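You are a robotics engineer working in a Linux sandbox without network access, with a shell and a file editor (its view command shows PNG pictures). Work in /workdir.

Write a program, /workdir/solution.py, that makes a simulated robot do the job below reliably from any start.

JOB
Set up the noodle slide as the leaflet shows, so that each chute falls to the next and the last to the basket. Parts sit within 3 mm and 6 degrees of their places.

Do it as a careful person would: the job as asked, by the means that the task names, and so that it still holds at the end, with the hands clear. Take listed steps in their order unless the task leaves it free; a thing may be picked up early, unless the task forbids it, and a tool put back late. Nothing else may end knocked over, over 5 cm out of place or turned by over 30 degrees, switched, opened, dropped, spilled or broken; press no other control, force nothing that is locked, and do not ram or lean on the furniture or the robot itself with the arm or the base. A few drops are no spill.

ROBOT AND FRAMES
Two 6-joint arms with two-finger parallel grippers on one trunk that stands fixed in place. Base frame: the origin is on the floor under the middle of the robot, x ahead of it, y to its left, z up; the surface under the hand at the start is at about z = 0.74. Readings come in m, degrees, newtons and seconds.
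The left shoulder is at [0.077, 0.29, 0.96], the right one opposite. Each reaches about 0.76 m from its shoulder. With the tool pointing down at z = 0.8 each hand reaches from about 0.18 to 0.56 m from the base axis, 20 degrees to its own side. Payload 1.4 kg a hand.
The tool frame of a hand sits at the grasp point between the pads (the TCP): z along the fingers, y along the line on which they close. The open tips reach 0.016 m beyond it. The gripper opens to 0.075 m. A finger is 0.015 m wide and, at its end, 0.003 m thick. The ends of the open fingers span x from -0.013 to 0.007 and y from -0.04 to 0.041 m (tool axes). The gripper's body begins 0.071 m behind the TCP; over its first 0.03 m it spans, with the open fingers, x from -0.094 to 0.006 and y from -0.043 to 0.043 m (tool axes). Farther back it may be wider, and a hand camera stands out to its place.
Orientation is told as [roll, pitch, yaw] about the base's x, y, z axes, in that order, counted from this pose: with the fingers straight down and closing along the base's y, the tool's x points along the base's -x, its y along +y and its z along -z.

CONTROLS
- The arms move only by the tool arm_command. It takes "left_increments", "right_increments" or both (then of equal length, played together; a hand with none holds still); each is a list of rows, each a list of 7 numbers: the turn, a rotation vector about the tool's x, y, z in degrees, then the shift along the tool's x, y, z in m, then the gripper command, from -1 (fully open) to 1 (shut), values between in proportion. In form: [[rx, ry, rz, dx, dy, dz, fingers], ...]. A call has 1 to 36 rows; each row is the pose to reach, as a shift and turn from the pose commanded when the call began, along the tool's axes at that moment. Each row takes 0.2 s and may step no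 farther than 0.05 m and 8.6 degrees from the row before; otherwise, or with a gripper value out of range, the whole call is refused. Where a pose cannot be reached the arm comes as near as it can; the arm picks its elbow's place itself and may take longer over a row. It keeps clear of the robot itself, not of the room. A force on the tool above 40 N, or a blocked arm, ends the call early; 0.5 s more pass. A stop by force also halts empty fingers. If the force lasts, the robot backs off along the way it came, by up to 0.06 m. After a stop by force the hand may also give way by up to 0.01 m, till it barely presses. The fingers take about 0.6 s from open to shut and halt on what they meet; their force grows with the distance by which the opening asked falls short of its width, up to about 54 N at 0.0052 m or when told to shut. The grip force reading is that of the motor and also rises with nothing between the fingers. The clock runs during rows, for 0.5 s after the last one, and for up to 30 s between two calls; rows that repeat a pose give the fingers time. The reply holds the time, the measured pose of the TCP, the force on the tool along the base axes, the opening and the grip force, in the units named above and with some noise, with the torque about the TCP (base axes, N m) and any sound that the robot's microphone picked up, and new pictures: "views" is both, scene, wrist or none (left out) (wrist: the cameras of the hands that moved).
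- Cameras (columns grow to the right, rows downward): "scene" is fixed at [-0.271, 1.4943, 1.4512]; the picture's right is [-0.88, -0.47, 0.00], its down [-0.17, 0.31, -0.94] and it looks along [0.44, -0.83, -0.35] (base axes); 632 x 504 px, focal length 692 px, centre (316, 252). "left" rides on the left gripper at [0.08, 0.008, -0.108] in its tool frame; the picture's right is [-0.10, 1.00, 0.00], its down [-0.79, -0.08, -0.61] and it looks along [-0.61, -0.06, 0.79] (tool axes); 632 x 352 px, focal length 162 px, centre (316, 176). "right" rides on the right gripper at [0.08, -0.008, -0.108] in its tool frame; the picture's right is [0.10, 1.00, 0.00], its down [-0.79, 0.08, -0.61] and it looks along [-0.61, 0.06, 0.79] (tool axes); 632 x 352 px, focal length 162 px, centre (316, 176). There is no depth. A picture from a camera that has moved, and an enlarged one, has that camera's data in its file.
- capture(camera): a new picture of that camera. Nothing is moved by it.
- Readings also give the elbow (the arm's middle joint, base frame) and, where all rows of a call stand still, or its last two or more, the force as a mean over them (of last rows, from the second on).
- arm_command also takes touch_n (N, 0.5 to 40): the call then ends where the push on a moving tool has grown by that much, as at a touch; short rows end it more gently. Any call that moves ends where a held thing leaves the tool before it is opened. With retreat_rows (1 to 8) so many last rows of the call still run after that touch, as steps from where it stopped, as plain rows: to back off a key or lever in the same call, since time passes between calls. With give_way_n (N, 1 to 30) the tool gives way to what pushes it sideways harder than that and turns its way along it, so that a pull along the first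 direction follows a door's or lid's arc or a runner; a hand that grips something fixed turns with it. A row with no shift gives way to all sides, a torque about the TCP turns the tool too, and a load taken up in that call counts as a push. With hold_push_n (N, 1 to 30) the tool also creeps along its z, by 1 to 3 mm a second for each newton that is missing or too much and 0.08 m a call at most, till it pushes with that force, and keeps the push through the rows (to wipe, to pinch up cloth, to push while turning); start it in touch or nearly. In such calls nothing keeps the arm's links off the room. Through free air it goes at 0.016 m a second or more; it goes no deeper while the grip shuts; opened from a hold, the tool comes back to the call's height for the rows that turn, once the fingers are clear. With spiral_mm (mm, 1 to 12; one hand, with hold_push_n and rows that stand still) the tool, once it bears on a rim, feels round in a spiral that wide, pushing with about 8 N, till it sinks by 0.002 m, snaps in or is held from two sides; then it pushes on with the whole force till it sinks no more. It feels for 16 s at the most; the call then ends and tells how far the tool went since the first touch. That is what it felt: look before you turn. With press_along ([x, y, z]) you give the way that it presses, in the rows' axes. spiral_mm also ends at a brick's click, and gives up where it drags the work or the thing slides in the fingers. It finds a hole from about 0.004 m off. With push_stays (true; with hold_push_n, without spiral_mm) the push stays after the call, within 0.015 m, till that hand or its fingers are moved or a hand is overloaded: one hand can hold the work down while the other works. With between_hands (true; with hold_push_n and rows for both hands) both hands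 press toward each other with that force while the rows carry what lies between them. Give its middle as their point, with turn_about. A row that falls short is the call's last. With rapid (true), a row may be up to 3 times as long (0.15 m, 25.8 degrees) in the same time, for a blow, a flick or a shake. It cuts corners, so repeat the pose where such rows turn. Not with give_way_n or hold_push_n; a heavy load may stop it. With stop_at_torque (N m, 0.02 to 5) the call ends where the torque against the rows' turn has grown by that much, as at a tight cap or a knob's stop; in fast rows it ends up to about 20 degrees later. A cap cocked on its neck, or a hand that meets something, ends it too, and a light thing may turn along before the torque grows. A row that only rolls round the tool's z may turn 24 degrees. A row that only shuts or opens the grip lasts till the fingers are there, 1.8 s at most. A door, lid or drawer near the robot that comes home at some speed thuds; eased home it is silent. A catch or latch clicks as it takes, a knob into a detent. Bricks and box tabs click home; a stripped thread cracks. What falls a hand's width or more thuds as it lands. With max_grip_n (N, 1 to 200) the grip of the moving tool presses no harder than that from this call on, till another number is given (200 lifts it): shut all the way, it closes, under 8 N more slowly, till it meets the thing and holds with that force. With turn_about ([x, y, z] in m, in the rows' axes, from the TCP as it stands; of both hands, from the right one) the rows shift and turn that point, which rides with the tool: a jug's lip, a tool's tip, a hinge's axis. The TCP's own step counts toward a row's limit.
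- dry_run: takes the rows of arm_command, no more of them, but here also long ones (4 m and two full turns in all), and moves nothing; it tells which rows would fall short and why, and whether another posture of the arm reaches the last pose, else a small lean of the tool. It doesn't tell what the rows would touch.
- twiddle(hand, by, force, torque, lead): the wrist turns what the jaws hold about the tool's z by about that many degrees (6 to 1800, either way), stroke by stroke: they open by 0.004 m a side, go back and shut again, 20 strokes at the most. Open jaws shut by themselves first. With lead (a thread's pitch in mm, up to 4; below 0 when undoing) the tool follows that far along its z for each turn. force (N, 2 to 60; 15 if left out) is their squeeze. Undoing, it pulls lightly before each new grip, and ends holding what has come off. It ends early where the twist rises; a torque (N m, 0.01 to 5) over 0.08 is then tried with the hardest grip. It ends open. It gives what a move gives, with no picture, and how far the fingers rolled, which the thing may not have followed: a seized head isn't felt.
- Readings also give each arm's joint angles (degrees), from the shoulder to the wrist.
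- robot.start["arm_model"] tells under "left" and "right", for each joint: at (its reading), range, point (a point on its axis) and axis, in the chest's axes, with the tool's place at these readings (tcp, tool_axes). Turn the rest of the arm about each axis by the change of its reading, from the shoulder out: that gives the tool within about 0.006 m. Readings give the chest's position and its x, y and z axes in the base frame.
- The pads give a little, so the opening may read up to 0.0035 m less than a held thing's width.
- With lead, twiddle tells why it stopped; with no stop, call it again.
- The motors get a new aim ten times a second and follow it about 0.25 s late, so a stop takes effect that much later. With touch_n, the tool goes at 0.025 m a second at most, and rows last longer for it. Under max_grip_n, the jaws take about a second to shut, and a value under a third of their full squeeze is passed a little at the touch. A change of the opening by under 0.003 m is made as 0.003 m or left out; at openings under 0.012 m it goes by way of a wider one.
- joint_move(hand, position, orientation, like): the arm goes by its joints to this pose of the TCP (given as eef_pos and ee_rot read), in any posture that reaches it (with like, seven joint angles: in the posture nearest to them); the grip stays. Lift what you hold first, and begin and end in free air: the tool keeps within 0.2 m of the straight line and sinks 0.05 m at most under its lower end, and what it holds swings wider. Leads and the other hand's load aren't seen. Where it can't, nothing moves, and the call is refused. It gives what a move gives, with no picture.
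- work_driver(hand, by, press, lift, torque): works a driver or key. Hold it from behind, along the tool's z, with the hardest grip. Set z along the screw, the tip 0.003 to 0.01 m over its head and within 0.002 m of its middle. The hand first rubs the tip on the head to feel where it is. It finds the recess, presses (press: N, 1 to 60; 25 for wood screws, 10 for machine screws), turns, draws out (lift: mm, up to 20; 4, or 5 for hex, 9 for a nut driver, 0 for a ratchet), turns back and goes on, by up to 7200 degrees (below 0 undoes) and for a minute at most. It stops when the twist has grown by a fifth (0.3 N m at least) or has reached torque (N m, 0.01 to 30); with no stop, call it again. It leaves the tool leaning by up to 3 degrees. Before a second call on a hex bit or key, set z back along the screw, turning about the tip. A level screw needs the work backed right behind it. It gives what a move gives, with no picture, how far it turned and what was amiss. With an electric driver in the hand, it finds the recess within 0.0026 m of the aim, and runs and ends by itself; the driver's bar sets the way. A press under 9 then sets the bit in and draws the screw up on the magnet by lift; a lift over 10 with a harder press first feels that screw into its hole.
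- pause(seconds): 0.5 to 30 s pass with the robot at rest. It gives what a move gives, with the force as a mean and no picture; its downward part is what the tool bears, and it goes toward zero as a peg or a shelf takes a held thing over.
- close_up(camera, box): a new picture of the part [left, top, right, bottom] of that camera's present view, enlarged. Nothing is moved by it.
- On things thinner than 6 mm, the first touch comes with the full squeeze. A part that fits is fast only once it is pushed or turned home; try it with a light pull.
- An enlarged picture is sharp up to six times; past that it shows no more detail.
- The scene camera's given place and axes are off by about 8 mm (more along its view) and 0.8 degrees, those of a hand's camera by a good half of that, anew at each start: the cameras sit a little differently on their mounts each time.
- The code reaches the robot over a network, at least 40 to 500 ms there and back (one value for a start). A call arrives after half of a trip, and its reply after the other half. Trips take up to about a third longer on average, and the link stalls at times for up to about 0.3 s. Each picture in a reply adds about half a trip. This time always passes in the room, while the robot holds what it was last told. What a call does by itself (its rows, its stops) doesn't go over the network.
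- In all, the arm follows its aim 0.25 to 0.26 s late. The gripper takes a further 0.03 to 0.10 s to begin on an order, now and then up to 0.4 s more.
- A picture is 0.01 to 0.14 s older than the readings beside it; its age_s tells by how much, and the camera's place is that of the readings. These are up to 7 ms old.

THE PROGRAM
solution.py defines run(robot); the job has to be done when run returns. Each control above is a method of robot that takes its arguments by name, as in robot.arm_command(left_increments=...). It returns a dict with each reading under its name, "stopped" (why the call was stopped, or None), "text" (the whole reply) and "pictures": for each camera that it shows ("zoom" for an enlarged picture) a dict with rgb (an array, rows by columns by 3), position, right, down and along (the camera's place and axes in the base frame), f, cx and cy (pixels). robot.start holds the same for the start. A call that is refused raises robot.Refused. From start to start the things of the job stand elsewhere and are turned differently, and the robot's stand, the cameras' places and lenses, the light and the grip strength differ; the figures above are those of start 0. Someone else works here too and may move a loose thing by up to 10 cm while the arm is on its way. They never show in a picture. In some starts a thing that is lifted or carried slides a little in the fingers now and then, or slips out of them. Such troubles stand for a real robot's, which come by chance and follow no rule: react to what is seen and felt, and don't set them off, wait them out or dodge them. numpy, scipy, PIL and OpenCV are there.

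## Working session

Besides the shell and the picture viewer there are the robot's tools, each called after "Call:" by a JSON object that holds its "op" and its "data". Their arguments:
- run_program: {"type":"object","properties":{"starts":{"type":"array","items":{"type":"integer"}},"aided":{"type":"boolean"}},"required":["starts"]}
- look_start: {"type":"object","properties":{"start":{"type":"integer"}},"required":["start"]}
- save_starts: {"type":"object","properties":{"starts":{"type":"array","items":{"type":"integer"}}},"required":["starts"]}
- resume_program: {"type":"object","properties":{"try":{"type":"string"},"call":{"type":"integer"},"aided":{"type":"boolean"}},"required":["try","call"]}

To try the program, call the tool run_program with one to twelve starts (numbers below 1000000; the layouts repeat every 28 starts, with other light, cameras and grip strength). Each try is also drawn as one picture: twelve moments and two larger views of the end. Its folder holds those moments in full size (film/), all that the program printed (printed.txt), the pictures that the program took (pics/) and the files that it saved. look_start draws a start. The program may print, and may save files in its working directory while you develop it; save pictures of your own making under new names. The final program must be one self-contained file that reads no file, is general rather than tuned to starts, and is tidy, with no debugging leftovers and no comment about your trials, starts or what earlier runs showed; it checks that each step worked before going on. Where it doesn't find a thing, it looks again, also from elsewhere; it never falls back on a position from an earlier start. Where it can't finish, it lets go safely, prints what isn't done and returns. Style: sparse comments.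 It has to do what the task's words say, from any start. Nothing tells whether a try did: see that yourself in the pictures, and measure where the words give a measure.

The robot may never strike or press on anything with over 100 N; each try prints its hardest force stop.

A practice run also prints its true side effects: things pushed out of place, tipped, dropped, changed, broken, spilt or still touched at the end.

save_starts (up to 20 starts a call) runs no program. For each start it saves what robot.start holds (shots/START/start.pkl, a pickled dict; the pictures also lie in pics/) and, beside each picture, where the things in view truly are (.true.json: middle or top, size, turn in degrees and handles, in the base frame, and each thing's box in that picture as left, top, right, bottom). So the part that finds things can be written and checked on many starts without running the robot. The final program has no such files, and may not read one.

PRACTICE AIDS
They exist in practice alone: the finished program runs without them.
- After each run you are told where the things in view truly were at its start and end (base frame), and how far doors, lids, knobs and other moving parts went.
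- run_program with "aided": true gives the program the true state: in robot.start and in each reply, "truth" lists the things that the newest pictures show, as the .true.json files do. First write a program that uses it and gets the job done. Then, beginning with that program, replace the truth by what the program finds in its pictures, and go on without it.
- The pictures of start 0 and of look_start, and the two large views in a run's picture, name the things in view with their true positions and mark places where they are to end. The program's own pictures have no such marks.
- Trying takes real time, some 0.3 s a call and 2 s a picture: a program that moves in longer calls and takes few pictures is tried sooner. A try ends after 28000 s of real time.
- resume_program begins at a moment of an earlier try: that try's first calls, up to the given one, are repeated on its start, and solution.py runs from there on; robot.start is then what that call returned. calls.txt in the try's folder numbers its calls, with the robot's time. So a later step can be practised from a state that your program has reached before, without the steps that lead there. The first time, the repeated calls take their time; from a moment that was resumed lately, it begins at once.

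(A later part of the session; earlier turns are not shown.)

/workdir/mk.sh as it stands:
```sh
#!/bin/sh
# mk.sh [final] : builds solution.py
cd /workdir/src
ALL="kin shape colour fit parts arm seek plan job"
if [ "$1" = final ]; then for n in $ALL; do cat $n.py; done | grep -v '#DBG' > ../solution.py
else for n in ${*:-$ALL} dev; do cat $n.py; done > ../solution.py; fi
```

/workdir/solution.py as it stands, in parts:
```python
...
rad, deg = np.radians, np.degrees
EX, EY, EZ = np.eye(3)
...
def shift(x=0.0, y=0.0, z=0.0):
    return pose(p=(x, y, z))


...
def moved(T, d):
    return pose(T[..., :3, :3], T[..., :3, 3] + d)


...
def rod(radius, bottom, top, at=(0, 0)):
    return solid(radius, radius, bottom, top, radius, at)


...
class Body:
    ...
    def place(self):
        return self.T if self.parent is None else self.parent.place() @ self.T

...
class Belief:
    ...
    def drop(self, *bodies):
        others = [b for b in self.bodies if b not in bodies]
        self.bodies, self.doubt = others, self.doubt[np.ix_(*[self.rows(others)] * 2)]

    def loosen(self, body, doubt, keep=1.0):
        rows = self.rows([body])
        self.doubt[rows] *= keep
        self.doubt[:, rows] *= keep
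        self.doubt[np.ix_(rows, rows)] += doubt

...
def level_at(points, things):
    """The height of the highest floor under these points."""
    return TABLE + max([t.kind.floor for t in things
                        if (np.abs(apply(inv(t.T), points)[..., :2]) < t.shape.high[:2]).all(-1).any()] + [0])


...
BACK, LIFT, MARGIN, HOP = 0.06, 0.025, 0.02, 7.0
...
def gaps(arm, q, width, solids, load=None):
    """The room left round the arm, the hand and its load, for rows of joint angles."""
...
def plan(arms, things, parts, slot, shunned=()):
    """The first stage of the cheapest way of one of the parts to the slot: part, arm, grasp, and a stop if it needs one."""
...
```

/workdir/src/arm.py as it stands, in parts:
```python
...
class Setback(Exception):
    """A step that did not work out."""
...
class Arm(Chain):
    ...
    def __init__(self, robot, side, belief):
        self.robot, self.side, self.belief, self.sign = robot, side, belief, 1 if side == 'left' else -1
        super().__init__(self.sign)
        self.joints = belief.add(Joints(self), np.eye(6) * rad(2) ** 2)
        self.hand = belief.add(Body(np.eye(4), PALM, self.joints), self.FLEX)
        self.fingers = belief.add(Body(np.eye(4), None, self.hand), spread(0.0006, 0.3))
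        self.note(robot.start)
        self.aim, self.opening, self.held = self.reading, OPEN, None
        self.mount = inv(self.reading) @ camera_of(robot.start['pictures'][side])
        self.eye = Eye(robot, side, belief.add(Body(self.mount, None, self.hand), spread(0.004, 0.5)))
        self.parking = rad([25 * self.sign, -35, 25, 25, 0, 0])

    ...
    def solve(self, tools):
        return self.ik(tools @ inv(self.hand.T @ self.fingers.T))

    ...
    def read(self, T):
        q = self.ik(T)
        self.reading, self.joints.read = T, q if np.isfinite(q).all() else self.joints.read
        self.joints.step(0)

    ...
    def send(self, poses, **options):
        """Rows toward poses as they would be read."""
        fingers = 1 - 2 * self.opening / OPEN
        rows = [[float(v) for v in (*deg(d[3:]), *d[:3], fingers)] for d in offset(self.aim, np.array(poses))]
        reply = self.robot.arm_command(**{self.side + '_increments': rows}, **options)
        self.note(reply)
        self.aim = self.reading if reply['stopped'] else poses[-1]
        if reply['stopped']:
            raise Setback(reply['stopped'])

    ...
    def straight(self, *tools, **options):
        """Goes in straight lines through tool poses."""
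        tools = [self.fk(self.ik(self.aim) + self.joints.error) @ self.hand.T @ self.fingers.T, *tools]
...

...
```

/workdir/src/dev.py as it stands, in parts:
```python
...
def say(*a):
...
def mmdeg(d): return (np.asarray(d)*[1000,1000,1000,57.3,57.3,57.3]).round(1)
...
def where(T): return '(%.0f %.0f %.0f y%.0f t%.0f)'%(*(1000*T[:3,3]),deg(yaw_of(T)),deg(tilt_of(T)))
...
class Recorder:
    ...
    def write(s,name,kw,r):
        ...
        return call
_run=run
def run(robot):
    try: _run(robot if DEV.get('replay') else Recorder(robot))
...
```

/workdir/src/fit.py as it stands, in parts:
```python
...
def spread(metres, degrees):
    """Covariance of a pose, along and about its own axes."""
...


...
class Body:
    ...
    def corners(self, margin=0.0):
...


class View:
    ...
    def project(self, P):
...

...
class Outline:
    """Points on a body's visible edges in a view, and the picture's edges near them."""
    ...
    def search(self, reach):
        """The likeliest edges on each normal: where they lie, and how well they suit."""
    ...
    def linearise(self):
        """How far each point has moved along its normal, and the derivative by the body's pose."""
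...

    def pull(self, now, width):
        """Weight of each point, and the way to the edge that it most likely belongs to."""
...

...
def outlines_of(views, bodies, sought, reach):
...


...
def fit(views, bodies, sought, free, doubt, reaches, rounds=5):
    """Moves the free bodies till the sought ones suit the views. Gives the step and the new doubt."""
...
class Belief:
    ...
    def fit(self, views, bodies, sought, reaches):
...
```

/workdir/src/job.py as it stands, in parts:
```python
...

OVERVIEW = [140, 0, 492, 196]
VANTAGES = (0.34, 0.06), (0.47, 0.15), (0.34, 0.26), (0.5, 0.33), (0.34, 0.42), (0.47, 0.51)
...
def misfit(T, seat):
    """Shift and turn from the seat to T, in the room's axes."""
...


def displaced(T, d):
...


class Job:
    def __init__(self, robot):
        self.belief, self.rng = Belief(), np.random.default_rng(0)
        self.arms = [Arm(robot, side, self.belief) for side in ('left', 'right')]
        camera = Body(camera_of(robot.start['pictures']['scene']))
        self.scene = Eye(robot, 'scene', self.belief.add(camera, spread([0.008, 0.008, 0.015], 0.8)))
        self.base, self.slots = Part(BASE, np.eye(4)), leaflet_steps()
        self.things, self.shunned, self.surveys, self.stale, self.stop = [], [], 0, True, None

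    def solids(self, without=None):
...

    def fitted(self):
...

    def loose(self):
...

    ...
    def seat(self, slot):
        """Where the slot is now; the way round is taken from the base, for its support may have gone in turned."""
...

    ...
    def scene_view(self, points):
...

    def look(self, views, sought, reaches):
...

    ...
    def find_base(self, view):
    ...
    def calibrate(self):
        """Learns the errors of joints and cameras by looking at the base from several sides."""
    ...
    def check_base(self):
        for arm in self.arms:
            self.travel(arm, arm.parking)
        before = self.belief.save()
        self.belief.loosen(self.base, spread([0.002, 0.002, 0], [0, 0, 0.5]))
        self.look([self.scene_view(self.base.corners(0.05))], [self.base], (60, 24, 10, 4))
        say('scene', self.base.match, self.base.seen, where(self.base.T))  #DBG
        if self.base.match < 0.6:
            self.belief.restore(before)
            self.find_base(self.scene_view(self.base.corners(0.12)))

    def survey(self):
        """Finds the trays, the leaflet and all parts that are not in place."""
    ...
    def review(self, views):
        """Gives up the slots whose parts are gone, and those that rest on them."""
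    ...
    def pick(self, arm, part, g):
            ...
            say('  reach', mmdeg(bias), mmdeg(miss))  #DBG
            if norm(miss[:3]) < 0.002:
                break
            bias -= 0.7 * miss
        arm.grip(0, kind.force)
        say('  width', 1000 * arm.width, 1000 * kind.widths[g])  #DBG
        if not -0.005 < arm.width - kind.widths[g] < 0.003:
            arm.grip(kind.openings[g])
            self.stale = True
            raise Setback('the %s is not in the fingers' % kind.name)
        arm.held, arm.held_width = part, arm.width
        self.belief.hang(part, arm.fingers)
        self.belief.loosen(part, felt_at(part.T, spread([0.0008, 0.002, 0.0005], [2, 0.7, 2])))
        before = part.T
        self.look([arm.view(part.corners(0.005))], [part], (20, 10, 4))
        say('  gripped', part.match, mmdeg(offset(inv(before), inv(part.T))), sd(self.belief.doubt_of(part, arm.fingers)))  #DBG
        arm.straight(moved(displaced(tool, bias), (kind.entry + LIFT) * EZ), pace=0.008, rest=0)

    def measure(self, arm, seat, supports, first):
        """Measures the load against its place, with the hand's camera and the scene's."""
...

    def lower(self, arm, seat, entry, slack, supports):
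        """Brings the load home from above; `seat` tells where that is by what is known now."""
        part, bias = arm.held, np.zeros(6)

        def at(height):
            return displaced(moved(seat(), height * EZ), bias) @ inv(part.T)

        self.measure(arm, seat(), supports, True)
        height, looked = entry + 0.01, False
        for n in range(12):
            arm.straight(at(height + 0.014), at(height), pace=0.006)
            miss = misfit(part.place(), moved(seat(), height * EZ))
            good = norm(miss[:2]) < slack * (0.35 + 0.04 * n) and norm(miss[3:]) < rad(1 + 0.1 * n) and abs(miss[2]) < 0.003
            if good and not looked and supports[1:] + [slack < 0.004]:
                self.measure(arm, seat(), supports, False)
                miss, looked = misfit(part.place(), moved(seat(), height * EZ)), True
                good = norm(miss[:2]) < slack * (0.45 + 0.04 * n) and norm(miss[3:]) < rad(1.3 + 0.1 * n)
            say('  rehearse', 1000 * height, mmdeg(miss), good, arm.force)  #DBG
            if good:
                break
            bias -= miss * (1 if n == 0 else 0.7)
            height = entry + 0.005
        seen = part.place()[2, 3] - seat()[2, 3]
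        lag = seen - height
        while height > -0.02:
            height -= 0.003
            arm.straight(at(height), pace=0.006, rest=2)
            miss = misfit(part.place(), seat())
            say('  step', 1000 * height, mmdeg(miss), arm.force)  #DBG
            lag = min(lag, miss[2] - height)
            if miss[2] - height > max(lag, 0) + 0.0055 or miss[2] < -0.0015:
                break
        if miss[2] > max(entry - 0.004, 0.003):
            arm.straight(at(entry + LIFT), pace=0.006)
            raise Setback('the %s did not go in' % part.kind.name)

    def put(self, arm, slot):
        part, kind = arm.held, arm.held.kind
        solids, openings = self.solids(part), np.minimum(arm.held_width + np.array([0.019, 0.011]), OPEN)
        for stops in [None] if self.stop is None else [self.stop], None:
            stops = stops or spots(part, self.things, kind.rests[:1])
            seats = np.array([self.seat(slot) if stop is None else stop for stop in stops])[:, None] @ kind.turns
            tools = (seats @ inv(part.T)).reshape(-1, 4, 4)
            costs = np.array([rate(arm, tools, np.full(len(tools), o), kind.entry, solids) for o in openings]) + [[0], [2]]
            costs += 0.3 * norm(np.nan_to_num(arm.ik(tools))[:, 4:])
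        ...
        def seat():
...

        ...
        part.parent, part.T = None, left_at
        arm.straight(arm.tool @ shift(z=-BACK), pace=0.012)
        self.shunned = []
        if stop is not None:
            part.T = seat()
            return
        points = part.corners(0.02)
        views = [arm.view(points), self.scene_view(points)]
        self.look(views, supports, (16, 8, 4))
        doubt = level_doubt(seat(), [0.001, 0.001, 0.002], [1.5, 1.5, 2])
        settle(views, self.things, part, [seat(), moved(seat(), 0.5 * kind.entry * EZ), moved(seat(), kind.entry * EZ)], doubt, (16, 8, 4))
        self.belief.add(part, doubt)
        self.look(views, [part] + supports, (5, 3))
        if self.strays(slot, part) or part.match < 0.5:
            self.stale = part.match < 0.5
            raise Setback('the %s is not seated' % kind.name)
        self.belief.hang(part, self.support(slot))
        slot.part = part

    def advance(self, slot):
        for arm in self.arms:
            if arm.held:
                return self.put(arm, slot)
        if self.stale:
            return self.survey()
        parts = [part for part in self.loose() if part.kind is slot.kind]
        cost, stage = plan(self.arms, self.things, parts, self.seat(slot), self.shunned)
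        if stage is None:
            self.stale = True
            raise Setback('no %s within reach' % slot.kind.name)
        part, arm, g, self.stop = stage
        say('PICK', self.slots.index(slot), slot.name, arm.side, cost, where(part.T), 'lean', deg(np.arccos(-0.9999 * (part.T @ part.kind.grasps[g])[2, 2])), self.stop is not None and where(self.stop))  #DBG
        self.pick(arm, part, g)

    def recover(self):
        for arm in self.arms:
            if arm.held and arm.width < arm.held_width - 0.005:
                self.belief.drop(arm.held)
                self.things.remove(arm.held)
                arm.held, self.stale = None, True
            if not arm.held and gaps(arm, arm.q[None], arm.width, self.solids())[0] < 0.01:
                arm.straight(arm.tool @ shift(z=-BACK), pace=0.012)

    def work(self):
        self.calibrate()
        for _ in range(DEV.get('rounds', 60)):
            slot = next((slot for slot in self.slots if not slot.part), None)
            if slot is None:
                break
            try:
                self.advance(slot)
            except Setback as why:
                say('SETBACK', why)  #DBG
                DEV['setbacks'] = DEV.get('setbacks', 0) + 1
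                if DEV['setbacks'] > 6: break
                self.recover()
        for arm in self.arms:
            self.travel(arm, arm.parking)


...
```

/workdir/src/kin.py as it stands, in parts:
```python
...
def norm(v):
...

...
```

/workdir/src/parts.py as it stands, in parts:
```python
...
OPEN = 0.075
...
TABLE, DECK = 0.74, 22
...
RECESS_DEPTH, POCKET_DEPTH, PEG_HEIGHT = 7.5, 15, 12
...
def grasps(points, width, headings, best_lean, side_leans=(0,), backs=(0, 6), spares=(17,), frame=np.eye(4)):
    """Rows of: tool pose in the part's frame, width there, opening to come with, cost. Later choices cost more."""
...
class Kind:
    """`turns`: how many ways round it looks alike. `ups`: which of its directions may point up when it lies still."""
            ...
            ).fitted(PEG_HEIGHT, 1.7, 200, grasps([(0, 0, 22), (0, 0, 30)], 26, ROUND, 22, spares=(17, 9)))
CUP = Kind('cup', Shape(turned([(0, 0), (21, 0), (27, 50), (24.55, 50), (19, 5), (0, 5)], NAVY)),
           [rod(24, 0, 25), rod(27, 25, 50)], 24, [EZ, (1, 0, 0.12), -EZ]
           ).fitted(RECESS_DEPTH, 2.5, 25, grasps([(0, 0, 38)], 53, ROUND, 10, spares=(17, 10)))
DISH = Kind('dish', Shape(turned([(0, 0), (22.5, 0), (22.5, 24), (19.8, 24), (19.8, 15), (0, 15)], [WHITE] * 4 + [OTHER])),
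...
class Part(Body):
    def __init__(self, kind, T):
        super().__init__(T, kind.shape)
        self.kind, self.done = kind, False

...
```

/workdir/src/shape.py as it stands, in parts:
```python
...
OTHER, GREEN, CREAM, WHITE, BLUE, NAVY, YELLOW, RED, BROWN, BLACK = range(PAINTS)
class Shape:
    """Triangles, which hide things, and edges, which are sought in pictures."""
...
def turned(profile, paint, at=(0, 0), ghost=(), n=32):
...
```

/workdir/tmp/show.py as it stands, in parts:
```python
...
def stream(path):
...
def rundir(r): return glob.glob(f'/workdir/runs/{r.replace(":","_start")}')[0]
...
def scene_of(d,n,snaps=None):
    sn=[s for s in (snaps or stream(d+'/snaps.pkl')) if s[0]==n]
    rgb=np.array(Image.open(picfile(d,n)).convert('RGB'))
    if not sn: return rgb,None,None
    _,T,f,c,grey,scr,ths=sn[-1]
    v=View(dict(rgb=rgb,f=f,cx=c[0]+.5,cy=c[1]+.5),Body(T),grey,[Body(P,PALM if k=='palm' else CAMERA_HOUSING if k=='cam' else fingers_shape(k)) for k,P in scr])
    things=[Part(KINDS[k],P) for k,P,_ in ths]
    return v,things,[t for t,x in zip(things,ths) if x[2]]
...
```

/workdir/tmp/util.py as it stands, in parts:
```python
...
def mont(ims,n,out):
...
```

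View /workdir/tmp/a.png

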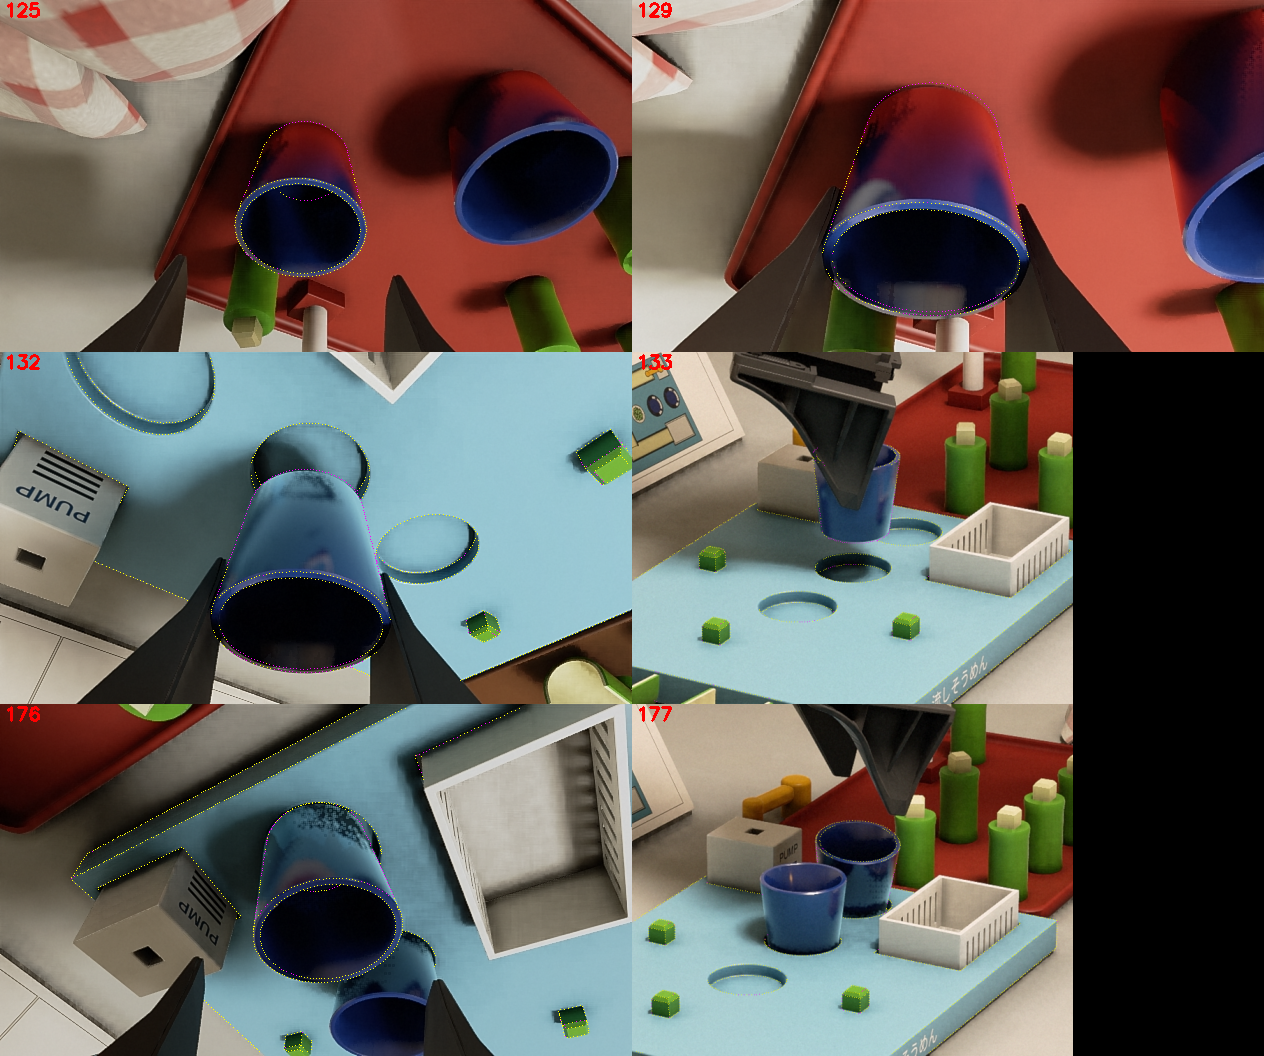

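```bash
cd /workdir/tmp && cat util.py && cat > z.py <<'E'
# z.py run n:x0,y0,x1,y1 ... enlarged crops with overlay
from show import *
d=rundir(sys.argv[1]); snaps=stream(d+'/snaps.pkl'); ims=[]
for a in sys.argv[2:]:
    n,b=a.split(':'); x0,y0,x1,y1=map(int,b.split(',')); v,things,sought=scene_of(d,int(n),snaps)
    k=640/(x1-x0); im=cv2.resize(v.rgb[y0:y1,x0:x1],None,fx=k,fy=k,interpolation=cv2.INTER_CUBIC)
    for t in sought:
        o=Outline(v,t,things)
        if not len(o): continue
        o.search(4); w=o.pull(o.linearise()[0],1.0)[0]
        for p,x in zip(o.p,w): cv2.circle(im,tuple(np.round((p-(x0,y0)+.5)*k-.5).astype(int)),1,(255,255,0) if x>.5 else (255,0,255),-1)
    cv2.putText(im,n,(4,16),0,0.6,(255,0,0),2); ims.append(im)
mont(ims,2,'/workdir/tmp/a.png')
E
python3 z.py 017:0 133:230,130,410,310 138:230,150,410,330 132:210,50,410,250 137:210,30,430,250
```

```text
import sys, json, pickle, glob
sys.path.insert(0,'/workdir/src')
import numpy as np, cv2
from PIL import Image
np.set_printoptions(precision=4,suppress=True,linewidth=200)
def loadpic(path):
    d=json.load(open(path.replace('.png','.json')))
    d={k:(np.array(v) if isinstance(v,list) else v) for k,v in d.items()}
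    d['rgb']=np.array(Image.open(path).convert('RGB')); return d
def mont(ims,n,out):
    h=max(i.shape[0] for i in ims); w=max(i.shape[1] for i in ims)
    M=np.zeros((h*((len(ims)+n-1)//n),w*n,3),np.uint8)
    for k,i in enumerate(ims): M[(k//n)*h:(k//n)*h+i.shape[0],(k%n)*w:(k%n)*w+i.shape[1]]=i
    Image.fromarray(M).save(out)
SRC=['/workdir/src']
def load(*names):
    g={}
    for n in names: exec(compile(open(f'{SRC[0]}/{n}.py').read(),f'{SRC[0]}/{n}.py','exec'),g)
    return g
def campose(p):
    T=np.eye(4); R=np.c_[p['right'],p['down'],p['along']]; U,_,V=np.linalg.svd(R); T[:3,:3]=U@V; T[:3,3]=p['position']; return T
def overlay(G,view,bodies,sought=None,scale=1,crop=None):
    im=cv2.resize(view.rgb,None,fx=scale,fy=scale,interpolation=cv2.INTER_CUBIC)
    for b in (sought or bodies):
        o=G['Outline'](view,b,bodies)
        if not len(o): continue
        o.search(4); w,_=o.pull(np.zeros(len(o)),1.0)
        for p,ww in zip(o.p,w):
            q=np.round((p+0.5)*scale-0.5).astype(int)
            cv2.circle(im,tuple(int(v) for v in q),1 if scale>1 else 0,(255,255,0) if ww>0.5 else (255,0,255),-1)
    return im
```

View /workdir/tmp/a.png

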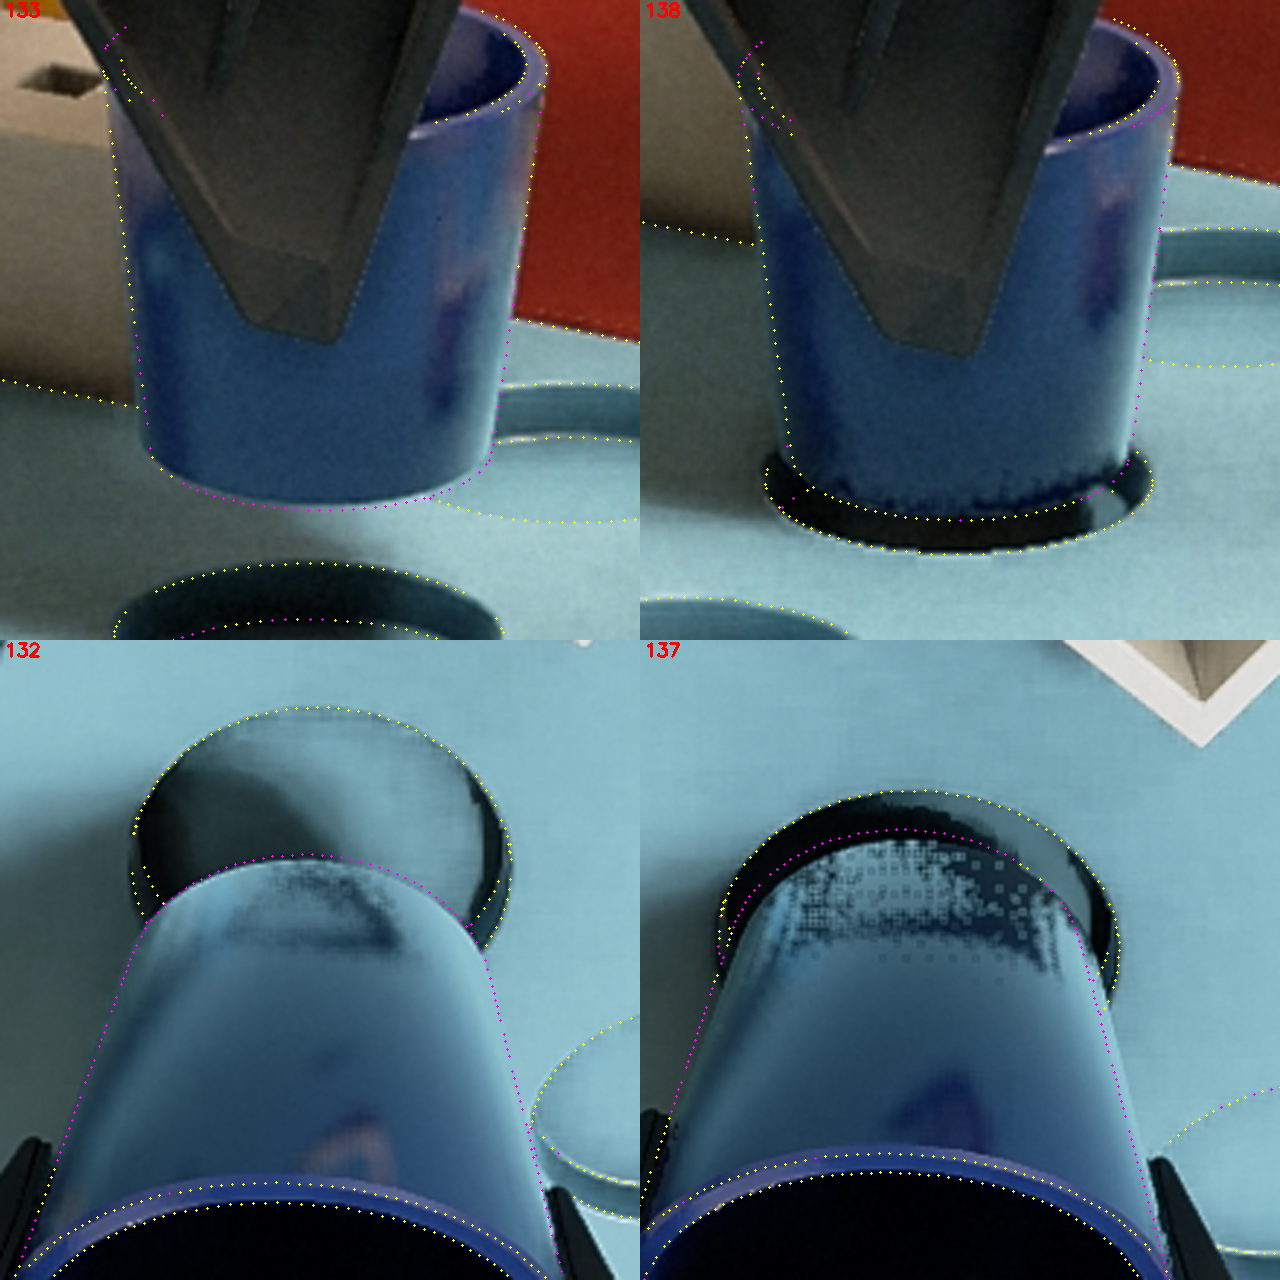

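```bash
cd /workdir/tmp && cat > sf.py <<'E'
# generic shape fit: groups of pictures sharing a part pose (first picture's snapshot gives the pose; in-hand groups share camera-relative pose)
from show import *
def shapefit(groups,name,make,x0,free,reaches=(8,5,3,3,2,2)):
    data=[]
    for r,ns in groups:
        d=rundir(r); snaps=stream(d+'/snaps.pkl'); vs=[]
        for n in ns:
            v,things,sought=scene_of(d,n,snaps); vs.append(v)
        part=[t for t in sought if t.kind.name==name][0]
        data.append((vs,things,part))
    x=np.array(x0,float)
    for reach in reaches:
        H=np.eye(len(free))/9; b=-(x-x0)[free]/9; res=[]
        for vs,things,part in data:
            part.shape=make(x); fit(vs,things,[part],[part],spread(0.003,4),(reach,))
            rows=[];gs=[];ws=[]
            for o in outlines_of(vs,things,[part],reach):
                now,J=o.linearise(); w,gap=o.pull(now,max(reach/3,1))
                # shape derivative: nearest model edge point
                E=part.shape.ends; al=E[:,1]-E[:,0]
                s=np.clip(((o.P[:,None]-E[:,0])*al).sum(2)/(al*al).sum(1),0,1); e=norm(E[:,0]+s[...,None]*al-o.P[:,None]).argmin(1); s=s[np.arange(len(e)),e][:,None]
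                cols=[]
                for k in free:
                    y=x.copy(); y[k]+=0.01; E2=make(y).ends; dP=((E2[e,0]*(1-s)+E2[e,1]*s)-(E[e,0]*(1-s)+E[e,1]*s))/0.01
                    cols.append((dP*J[:,:3]).sum(1))
                rows.append(np.c_[J,np.array(cols).T]); gs.append(gap); ws.append(w/4)
            A,g,w=np.concatenate(rows),np.concatenate(gs),np.concatenate(ws)
            N=A.T@(A*w[:,None]); c=A.T@(w*g); N[:6,:6]+=inv(spread(0.003,4))
            K=N[6:,:6]@inv(N[:6,:6]); H+=N[6:,6:]-K@N[:6,6:]; b+=c[6:]-K@c[:6]; res.append('%.2f/%.2f'%(part.match,np.sqrt((w*g*g).sum()/w.sum())))
        x[free]+=np.linalg.solve(H,b)
    print(x.round(2),np.sqrt(np.diag(inv(H))).round(2),res)
    return x,data
def crops(data,out='/workdir/tmp/a.png',size=420,ncol=3):
    ims=[]
    for vs,things,part in data:
        for v in vs:
            p=v.project(part.corners()); c=(p.min(0)+p.max(0))/2; h=np.ptp(p,axis=0).max()/2; k=size/(2*h)
            M=np.array([[k,0,-(c[0]-h)*k],[0,k,-(c[1]-h)*k]]); im=cv2.warpAffine(v.rgb,M,(size,size),flags=cv2.INTER_CUBIC)
            o=Outline(v,part,things)
            if len(o):
                o.search(4); w=o.pull(o.linearise()[0],1.0)[0]
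                for q,x in zip(o.p,w): cv2.circle(im,tuple(np.round((q-c+h)*k).astype(int)),1,(255,255,0) if x>.5 else (255,0,255),-1)
            ims.append(im)
    mont(ims,ncol,out)
E
cat > s1.py <<'E'
from sf import *
make=lambda x: Shape(turned([(0,0),(x[0]-x[4],0),(x[0],x[4]),(x[1],x[2]-x[5]),(x[1]-x[5],x[2]),(x[3],x[2]),(19,5),(0,5)],[OTHER,OTHER,OTHER,NAVY,NAVY,NAVY,NAVY]))
gs=[('017:0',g) for g in ([132,133],[137,138],[159,160],[163,164],[149,150],[176,177],[125],[129],[156])]
x,data=shapefit(gs,'cup',make,[21,27,50,24.55,0.3,0.3],[0,1,3])
x,data=shapefit(gs,'cup',make,[21,27,50,24.55,0.3,0.3],[0,1,2,3])
crops(data[:2]+data[4:8][:1]+data[6:9])
E
python3 s1.py; grep -i -m3 'dipping' ../shots/0/pics/*scene*.true.json | cut -c1-300
```

```text
[21.19 27.19 50.   24.44  0.3   0.3 ] [0.05 0.03 0.03] ['0.76/0.60', '0.79/0.58', '0.85/0.60', '0.75/0.62', '0.86/0.55', '0.95/0.52', '0.91/0.41', '0.78/0.67', '0.75/0.63']
[21.33 27.19 49.71 24.44  0.3   0.3 ] [0.06 0.03 0.09 0.03] ['0.78/0.55', '0.77/0.56', '0.85/0.60', '0.75/0.61', '0.87/0.56', '0.95/0.52', '0.89/0.42', '0.80/0.69', '0.74/0.62']
{"time_s": 0.0, "things": [{"name": "noodle slide base", "centre": [0.499, 0.03, 0.757], "size": [0.3, 0.236, 0.034], "yaw": -91.0, "tilt": 0, "foot_top_z": [0.74, 0.774], "box": [245, 243, 382, 308]}, {"name": "post piece", "centre": [0.439, -0.18, 0.776], "size": [0.027, 0.027, 0.062], "yaw": -90.
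```

View /workdir/tmp/a.png

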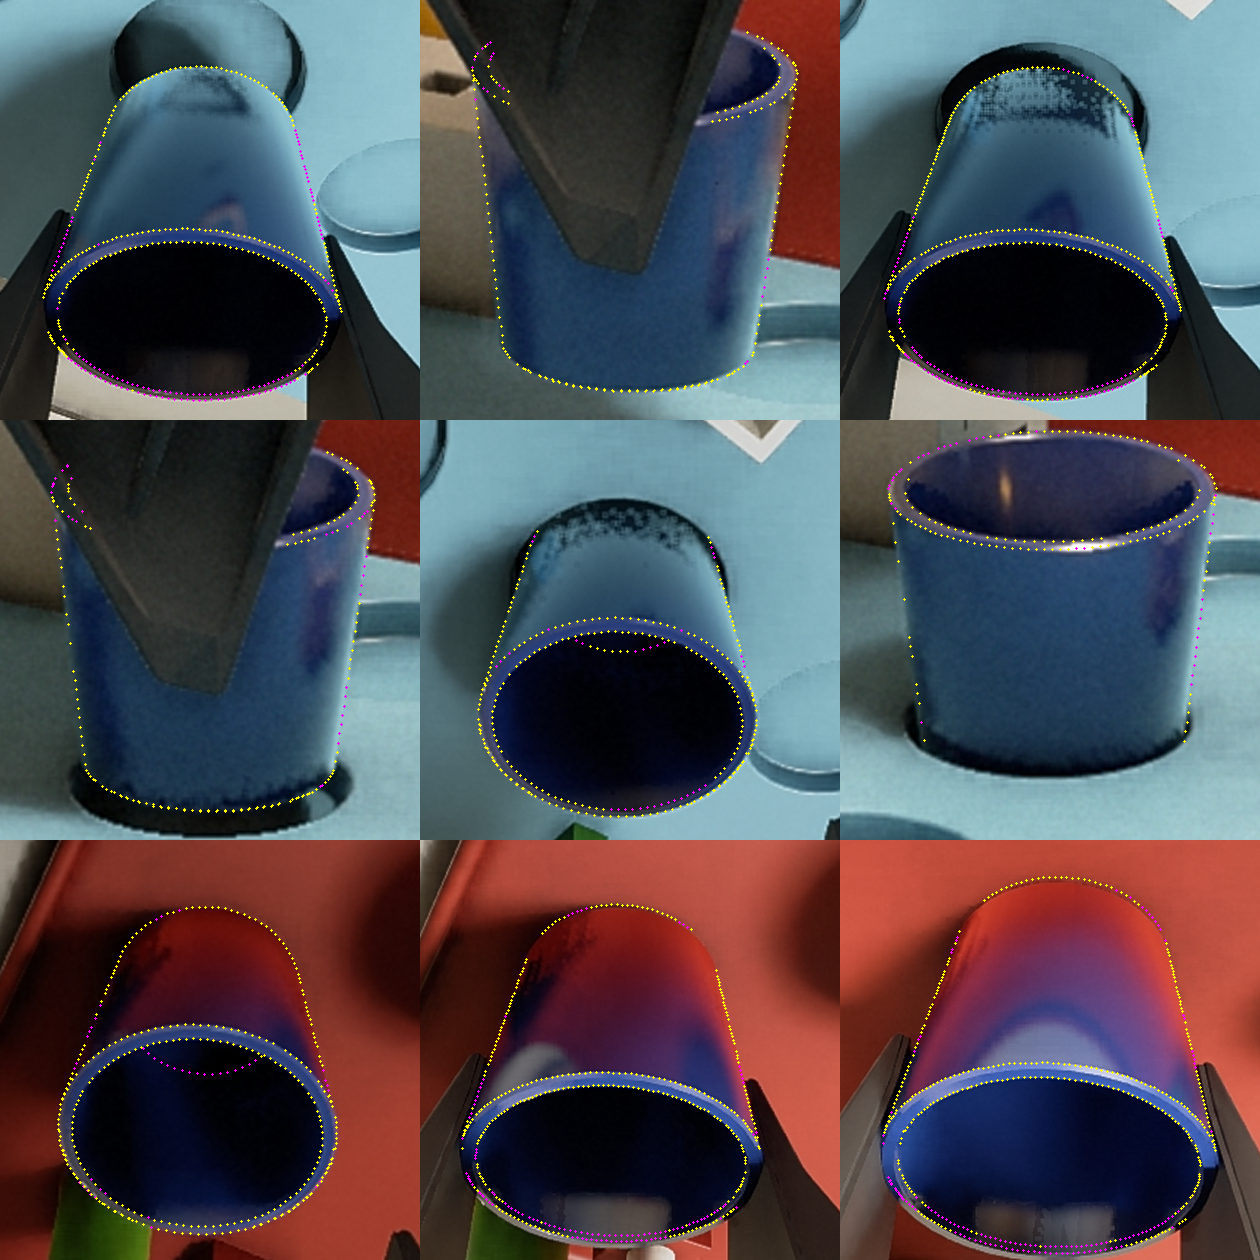

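```bash
cd /workdir && python3 - <<'E'
s=open('src/parts.py').read()
s=s.replace("""CUP = Kind('cup', Shape(turned([(0, 0), (21, 0), (27, 50), (24.55, 50), (19, 5), (0, 5)], NAVY)),
           [rod(24, 0, 25), rod(27, 25, 50)], 24, [EZ, (1, 0, 0.12), -EZ]
           ).fitted(RECESS_DEPTH, 2.5, 25,""","""CUP = Kind('cup', Shape(turned([(0, 0), (21.2, 0), (27.2, 49.8), (24.45, 49.8), (19, 5), (0, 5)], [OTHER] * 2 + [NAVY] * 3)),
           [rod(24, 0, 25), rod(27, 25, 50)], 24, [EZ, (1, 0, 0.12), -EZ], paints=[NAVY]
           ).fitted(RECESS_DEPTH, 1.8, 25,""")
s=s.replace("self.kind, self.done = kind, False","self.kind = kind")
open('src/parts.py','w').write(s)

s=open('src/arm.py').read()
s=s.replace("self.aim, self.opening, self.held = self.reading, OPEN, None","self.aim, self.opening, self.held, self.held_width = self.reading, OPEN, None, 0.0")
s=s.replace("""        reply = self.robot.arm_command(**{self.side + '_increments': rows}, **options)
""","""        try:
            reply = self.robot.arm_command(**{self.side + '_increments': rows}, **options)
        except self.robot.Refused as why:
            raise Setback(why)
""")
open('src/arm.py','w').write(s)

s=open('src/job.py').read()
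a=s.index("    def lower("); b=s.index("    def put(")
s=s[:a]+'''    def lower(self, arm, seat, entry, slack, supports):
        """Brings the load home from above; `seat` tells where that is by what is known now."""
        part, bias, looked = arm.held, np.zeros(6), False

        def at(height):
            return displaced(moved(seat(), height * EZ), bias) @ inv(part.T)

        def miss():
            return misfit(part.place(), seat())

        def aligned(leave):
            return norm(miss()[:2]) < leave * slack and norm(miss()[3:]) < leave * rad(2.6)

        self.measure(arm, seat(), supports, True)
        for n in range(16):  # the joints stick, so each correction takes a fresh run-up
            height, leave = entry + (0.005 if n else 0.01), 0.38 + 0.035 * n
            arm.straight(at(height + 0.014), at(height), pace=0.006)
            say('  rehearse', 1000 * height, mmdeg(miss()), aligned(leave), arm.force)  #DBG
            if n and aligned(leave + 0.1) and not looked and slack < 0.005:
                self.measure(arm, seat(), supports, False)
                looked = True
            if n and aligned(leave) and miss()[2] > entry + 0.001:
                while aligned(leave + 0.2) and miss()[2] > entry + 0.002 and height > entry - 0.004:
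                    height -= 0.003
                    arm.straight(at(height), pace=0.006, rest=3)
                    say('  creep', 1000 * height, mmdeg(miss()), arm.force)  #DBG
                if aligned(leave + 0.2):
                    break
            bias -= (miss() - np.r_[height * EZ, 0, 0, 0]) * (0.7 if n else 1)
        lag, push = miss()[2] - height, 0.006 if entry == PEG_HEIGHT / 1000 else 0.003
        while miss()[2] > 0.0005 and miss()[2] - height < lag + push:
            lag, height = min(lag, miss()[2] - height), height - 0.003
            arm.straight(at(height), pace=0.006, rest=2)
            say('  step', 1000 * height, mmdeg(miss()), arm.force)  #DBG
        if miss()[2] > 0.002 and slack < 0.005:
            self.shaken(arm, supports)
            self.measure(arm, seat(), supports, False)
            say('  pressed', mmdeg(miss()))  #DBG
            if miss()[2] > entry - 0.004:
                arm.straight(at(entry + LIFT), pace=0.006)
                raise Setback('the %s did not go in' % part.kind.name)

    def shaken(self, arm, supports):
        self.belief.loosen(arm.hand, spread(0.001, 0.3))
        for body in supports:
            self.belief.loosen(body, spread([0.001, 0.001, 0], [0, 0, 0.3]) if body is self.base else spread([0.0004, 0.0004, 0.0002], [0.4, 0.4, 1]))

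'''+s[b:]
s=s.replace("""        self.look(views, supports, (16, 8, 4))
        doubt""","""        self.shaken(arm, supports)
        self.look(views, supports, (16, 8, 4))
        doubt""")
s=s.replace("""            self.stale = True
            raise Setback('the base is not where it was')""","""            self.stale = self.lost = True
            raise Setback('the base is not where it was')""")
s=s.replace("self.things, self.shunned, self.surveys, self.stale, self.stop = [], [], 0, True, None","""self.things, self.shunned, self.surveys, self.stop = [], [], 0, None
        self.stale, self.lost, self.checked = True, False, False""")
s=s.replace("""            self.find_base(self.scene_view(self.base.corners(0.12)))
""","""            self.find_base(self.scene_view(self.base.corners(0.12)))
        self.lost = False
""")
a=s.index("    def advance(")
s=s[:a]+'''    def advance(self, slot):
        self.checked = False
        for arm in self.arms:
            if arm.held:
                return self.check_base() if self.lost else self.put(arm, slot)
        if self.stale:
            return self.survey()
        parts = [part for part in self.loose() if part.kind is slot.kind]
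        astray = [part for part in parts if level_at(part.corners(), [self.base]) > TABLE and part.corners()[:, 2].min() > TABLE + 0.004]
        cost, stage = plan(self.arms, self.things, astray or parts, self.seat(slot), self.shunned)
        if stage is None:
            self.stale = True
            raise Setback('no %s within reach' % slot.kind.name)
        part, arm, g, self.stop = stage
        say('PICK', self.slots.index(slot), slot.name, arm.side, cost, where(part.T), 'lean', deg(np.arccos(-0.9999 * (part.T @ part.kind.grasps[g])[2, 2])), self.stop is not None and where(self.stop))  #DBG
        self.pick(arm, part, g)

    def check_all(self):
        self.check_base()
        points = np.concatenate([part.corners(0.02) for part in [self.base] + self.fitted()])
        for part in self.fitted():
            self.belief.loosen(part, spread(0.0005, 1))
        self.review([self.scene_view(points)])
        self.checked = True

    def recover(self):
        for arm in self.arms:
            if arm.held and arm.width < arm.held_width - 0.005:
                self.belief.drop(arm.held)
                self.things.remove(arm.held)
                arm.held, self.stale = None, True
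            if not arm.held and gaps(arm, arm.q[None], arm.width, self.solids())[0] < 0.01:
                arm.straight(arm.tool @ shift(z=-BACK), pace=0.012)

    def work(self):
        setbacks, troubled = 0, False
        while setbacks < PATIENCE:
            slot = next((slot for slot in self.slots if not slot.part), None)
            try:
                if troubled:
                    troubled = False
                    self.recover()
                elif not self.things:
                    self.calibrate()
                elif slot:
                    self.advance(slot)
                elif not self.checked:
                    self.check_all()
                else:
                    return
            except Setback as why:
                say('SETBACK', why)  #DBG
                setbacks, troubled = setbacks + 1, True
        print('Not in place:', ', '.join(slot.name for slot in self.slots if not slot.part))


def run(robot):
    Job(robot).work()
'''
s=s.replace("OVERVIEW = ","PATIENCE = 40\nOVERVIEW = ")
open('src/job.py','w').write(s)
s=open('src/dev.py').read()
s=s.replace("_run=run\n","PATIENCE=8\n_run=run\n")
open('src/dev.py','w').write(s)
E
./mk.sh && python3 -c "
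import time;t=time.time()
exec(open('solution.py').read());print(time.time()-t)"
```

```text
1.621891975402832
```

Call:
{"op": "run_program", "data": {"starts": [0,4,7], "aided": true}}

```text
start 0: the program ran to its end; ended at 767 s after 334 calls; force stops 0; side effects: slide post is still touched; picture: runs/018_start0/film.png
truly, at the start (base frame, m): noodle slide base middle [0.499, 0.03, 0.757], turned -91.0 degrees; post piece middle [0.439, -0.18, 0.776], turned -90.0 degrees; bamboo chute middle [0.458, 0.307, 0.77], turned -92.0 degrees; post piece middle [0.577, -0.424, 0.776], turned -47.0 degrees; post piece middle [0.439, -0.24, 0.776], turned -90.0 degrees; bamboo chute middle [0.532, 0.304, 0.77], turned -92.0 degrees; post piece middle [0.503, -0.171, 0.776], turned 114.0 degrees; post piece middle [0.439, -0.3, 0.776], turned -90.0 degrees; post piece middle [0.514, -0.267, 0.776], turned -131.0 degrees; bamboo chute middle [0.689, 0.356, 0.765], turned -10.0 degrees; dipping cup middle [0.445, -0.37, 0.77], turned -90.0 degrees; dipping cup middle [0.507, -0.432, 0.77], turned -90.0 degrees; noodle basket middle [0.554, 0.471, 0.764], turned -92.0 degrees; spring onion dish middle [0.469, 0.474, 0.757], turned -92.0 degrees; water pump middle [0.583, -0.19, 0.77], turned -90.0 degrees; riser pipe middle [0.592, -0.375, 0.848], turned -90.0 degrees
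truly, at the end (base frame, m): noodle slide base middle [0.499, 0.03, 0.757], turned -91.0 degrees; post piece middle [0.527, 0.124, 0.793], turned -92.0 degrees; bamboo chute middle [0.458, 0.307, 0.77], turned -92.0 degrees; post piece middle [0.578, -0.424, 0.805], turned -47.0 degrees; post piece middle [0.585, 0.028, 0.793], turned -92.0 degrees; bamboo chute middle [0.431, 0.067, 0.837], turned -91.0 degrees; post piece middle [0.503, -0.171, 0.776], turned 114.0 degrees; post piece middle [0.43, 0.067, 0.793], turned -1.0 degrees; post piece middle [0.514, -0.267, 0.776], turned -131.0 degrees; bamboo chute middle [0.689, 0.356, 0.765], turned -10.0 degrees; dipping cup middle [0.504, -0.082, 0.779], turned -42.0 degrees; dipping cup middle [0.507, -0.011, 0.779], turned -73.0 degrees; noodle basket middle [0.428, -0.059, 0.765], turned 88.0 degrees; spring onion dish middle [0.508, 0.058, 0.766], turned -159.0 degrees; water pump middle [0.581, -0.092, 0.771], turned -91.0 degrees; riser pipe middle [0.592, -0.375, 0.848], turned -90.0 degrees
Not in place: post, post, middle chute, post, highest chute, riser, spout

start 4: the program ran to its end; ended at 1716 s after 671 calls; force stops 0; side effects: slide spout is still touched; picture: runs/018_start4/film.png
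truly, at the start (base frame, m): noodle slide base middle [0.5, 0.029, 0.757], turned -94.0 degrees; post piece middle [0.439, -0.18, 0.776], turned -90.0 degrees; bamboo chute middle [0.443, 0.306, 0.77], turned -90.0 degrees; post piece middle [0.528, -0.175, 0.776], turned -114.0 degrees; post piece middle [0.439, -0.24, 0.776], turned -90.0 degrees; bamboo chute middle [0.517, 0.306, 0.77], turned -90.0 degrees; post piece middle [0.495, -0.278, 0.776], turned 93.0 degrees; post piece middle [0.439, -0.3, 0.776], turned -90.0 degrees; post piece middle [0.648, -0.336, 0.771], turned 5.0 degrees; bamboo chute middle [0.649, 0.41, 0.765], turned -45.0 degrees; dipping cup middle [0.445, -0.37, 0.77], turned -90.0 degrees; dipping cup middle [0.533, -0.365, 0.77], turned 169.0 degrees; noodle basket middle [0.532, 0.473, 0.764], turned -90.0 degrees; spring onion dish middle [0.447, 0.473, 0.757], turned -90.0 degrees; water pump middle [0.559, -0.256, 0.77], turned 78.0 degrees; riser pipe middle [0.592, -0.375, 0.848], turned -90.0 degrees
truly, at the end (base frame, m): noodle slide base middle [0.5, 0.029, 0.757], turned -94.0 degrees; post piece middle [0.531, 0.122, 0.793], turned -94.0 degrees; bamboo chute middle [0.433, 0.069, 0.837], turned -94.0 degrees; post piece middle [0.585, 0.023, 0.843], turned 175.0 degrees; post piece middle [0.585, 0.023, 0.793], turned -94.0 degrees; bamboo chute middle [0.532, 0.122, 0.887], turned 175.0 degrees; post piece middle [0.531, 0.122, 0.843], turned 176.0 degrees; post piece middle [0.433, 0.068, 0.793], turned -4.0 degrees; post piece middle [0.585, 0.024, 0.893], turned 85.0 degrees; bamboo chute middle [0.585, 0.023, 0.937], turned 83.0 degrees; dipping cup middle [0.505, -0.014, 0.779], turned -60.0 degrees;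 dipping cup middle [0.5, -0.085, 0.779], turned -7.0 degrees; noodle basket middle [0.424, -0.057, 0.765], turned 86.0 degrees; spring onion dish middle [0.51, 0.056, 0.766], turned -144.0 degrees; water pump middle [0.578, -0.096, 0.771], turned 87.0 degrees; riser pipe middle [0.578, -0.096, 0.886], turned -3.0 degrees
Not in place: spout

start 7: the program ran to its end; ended at 1142 s after 504 calls; force stops 0; side effects: slide pipe is still touched; picture: runs/018_start7/film.png
truly, at the start (base frame, m): noodle slide base middle [0.433, -0.079, 0.757], turned 176.0 degrees; post piece middle [0.384, -0.272, 0.776], turned -92.0 degrees; bamboo chute middle [0.393, 0.206, 0.77], turned -90.0 degrees; post piece middle [0.597, -0.262, 0.771], turned 77.0 degrees; post piece middle [0.382, -0.332, 0.776], turned -92.0 degrees; bamboo chute middle [0.467, 0.206, 0.77], turned -90.0 degrees; post piece middle [0.446, -0.334, 0.776], turned -92.0 degrees; post piece middle [0.38, -0.392, 0.776], turned -92.0 degrees; post piece middle [0.476, -0.454, 0.776], turned 16.0 degrees; bamboo chute middle [0.651, 0.288, 0.765], turned 72.0 degrees; dipping cup middle [0.384, -0.462, 0.77], turned -92.0 degrees; dipping cup middle [0.475, -0.522, 0.77], turned -20.0 degrees; noodle basket middle [0.482, 0.373, 0.764], turned -90.0 degrees; spring onion dish middle [0.397, 0.373, 0.757], turned -90.0 degrees; water pump middle [0.528, -0.287, 0.77], turned -92.0 degrees; riser pipe middle [0.531, -0.472, 0.848], turned -92.0 degrees
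truly, at the end (base frame, m): noodle slide base middle [0.433, -0.079, 0.757], turned 176.0 degrees; post piece middle [0.526, -0.111, 0.793], turned -4.0 degrees; bamboo chute middle [0.426, -0.163, 0.937], turned -2.0 degrees; post piece middle [0.426, -0.163, 0.843], turned 86.0 degrees; post piece middle [0.426, -0.163, 0.793], turned -4.0 degrees; bamboo chute middle [0.474, -0.011, 0.837], turned 175.0 degrees; post piece middle [0.473, -0.011, 0.793], turned -5.0 degrees; post piece middle [0.526, -0.111, 0.843], turned -93.0 degrees; post piece middle [0.426, -0.163, 0.893], turned 87.0 degrees; bamboo chute middle [0.526, -0.112, 0.887], turned 87.0 degrees; dipping cup middle [0.39, -0.084, 0.779], turned -48.0 degrees; dipping cup middle [0.32, -0.078, 0.779], turned 110.0 degrees; noodle basket middle [0.35, -0.001, 0.765], turned 175.0 degrees; spring onion dish middle [0.461, -0.088, 0.766], turned -126.0 degrees; water pump middle [0.307, -0.154, 0.771], turned 176.0 degrees; riser pipe middle [0.533, -0.475, 0.878], turned -93.0 degrees
Not in place: riser, spout
```

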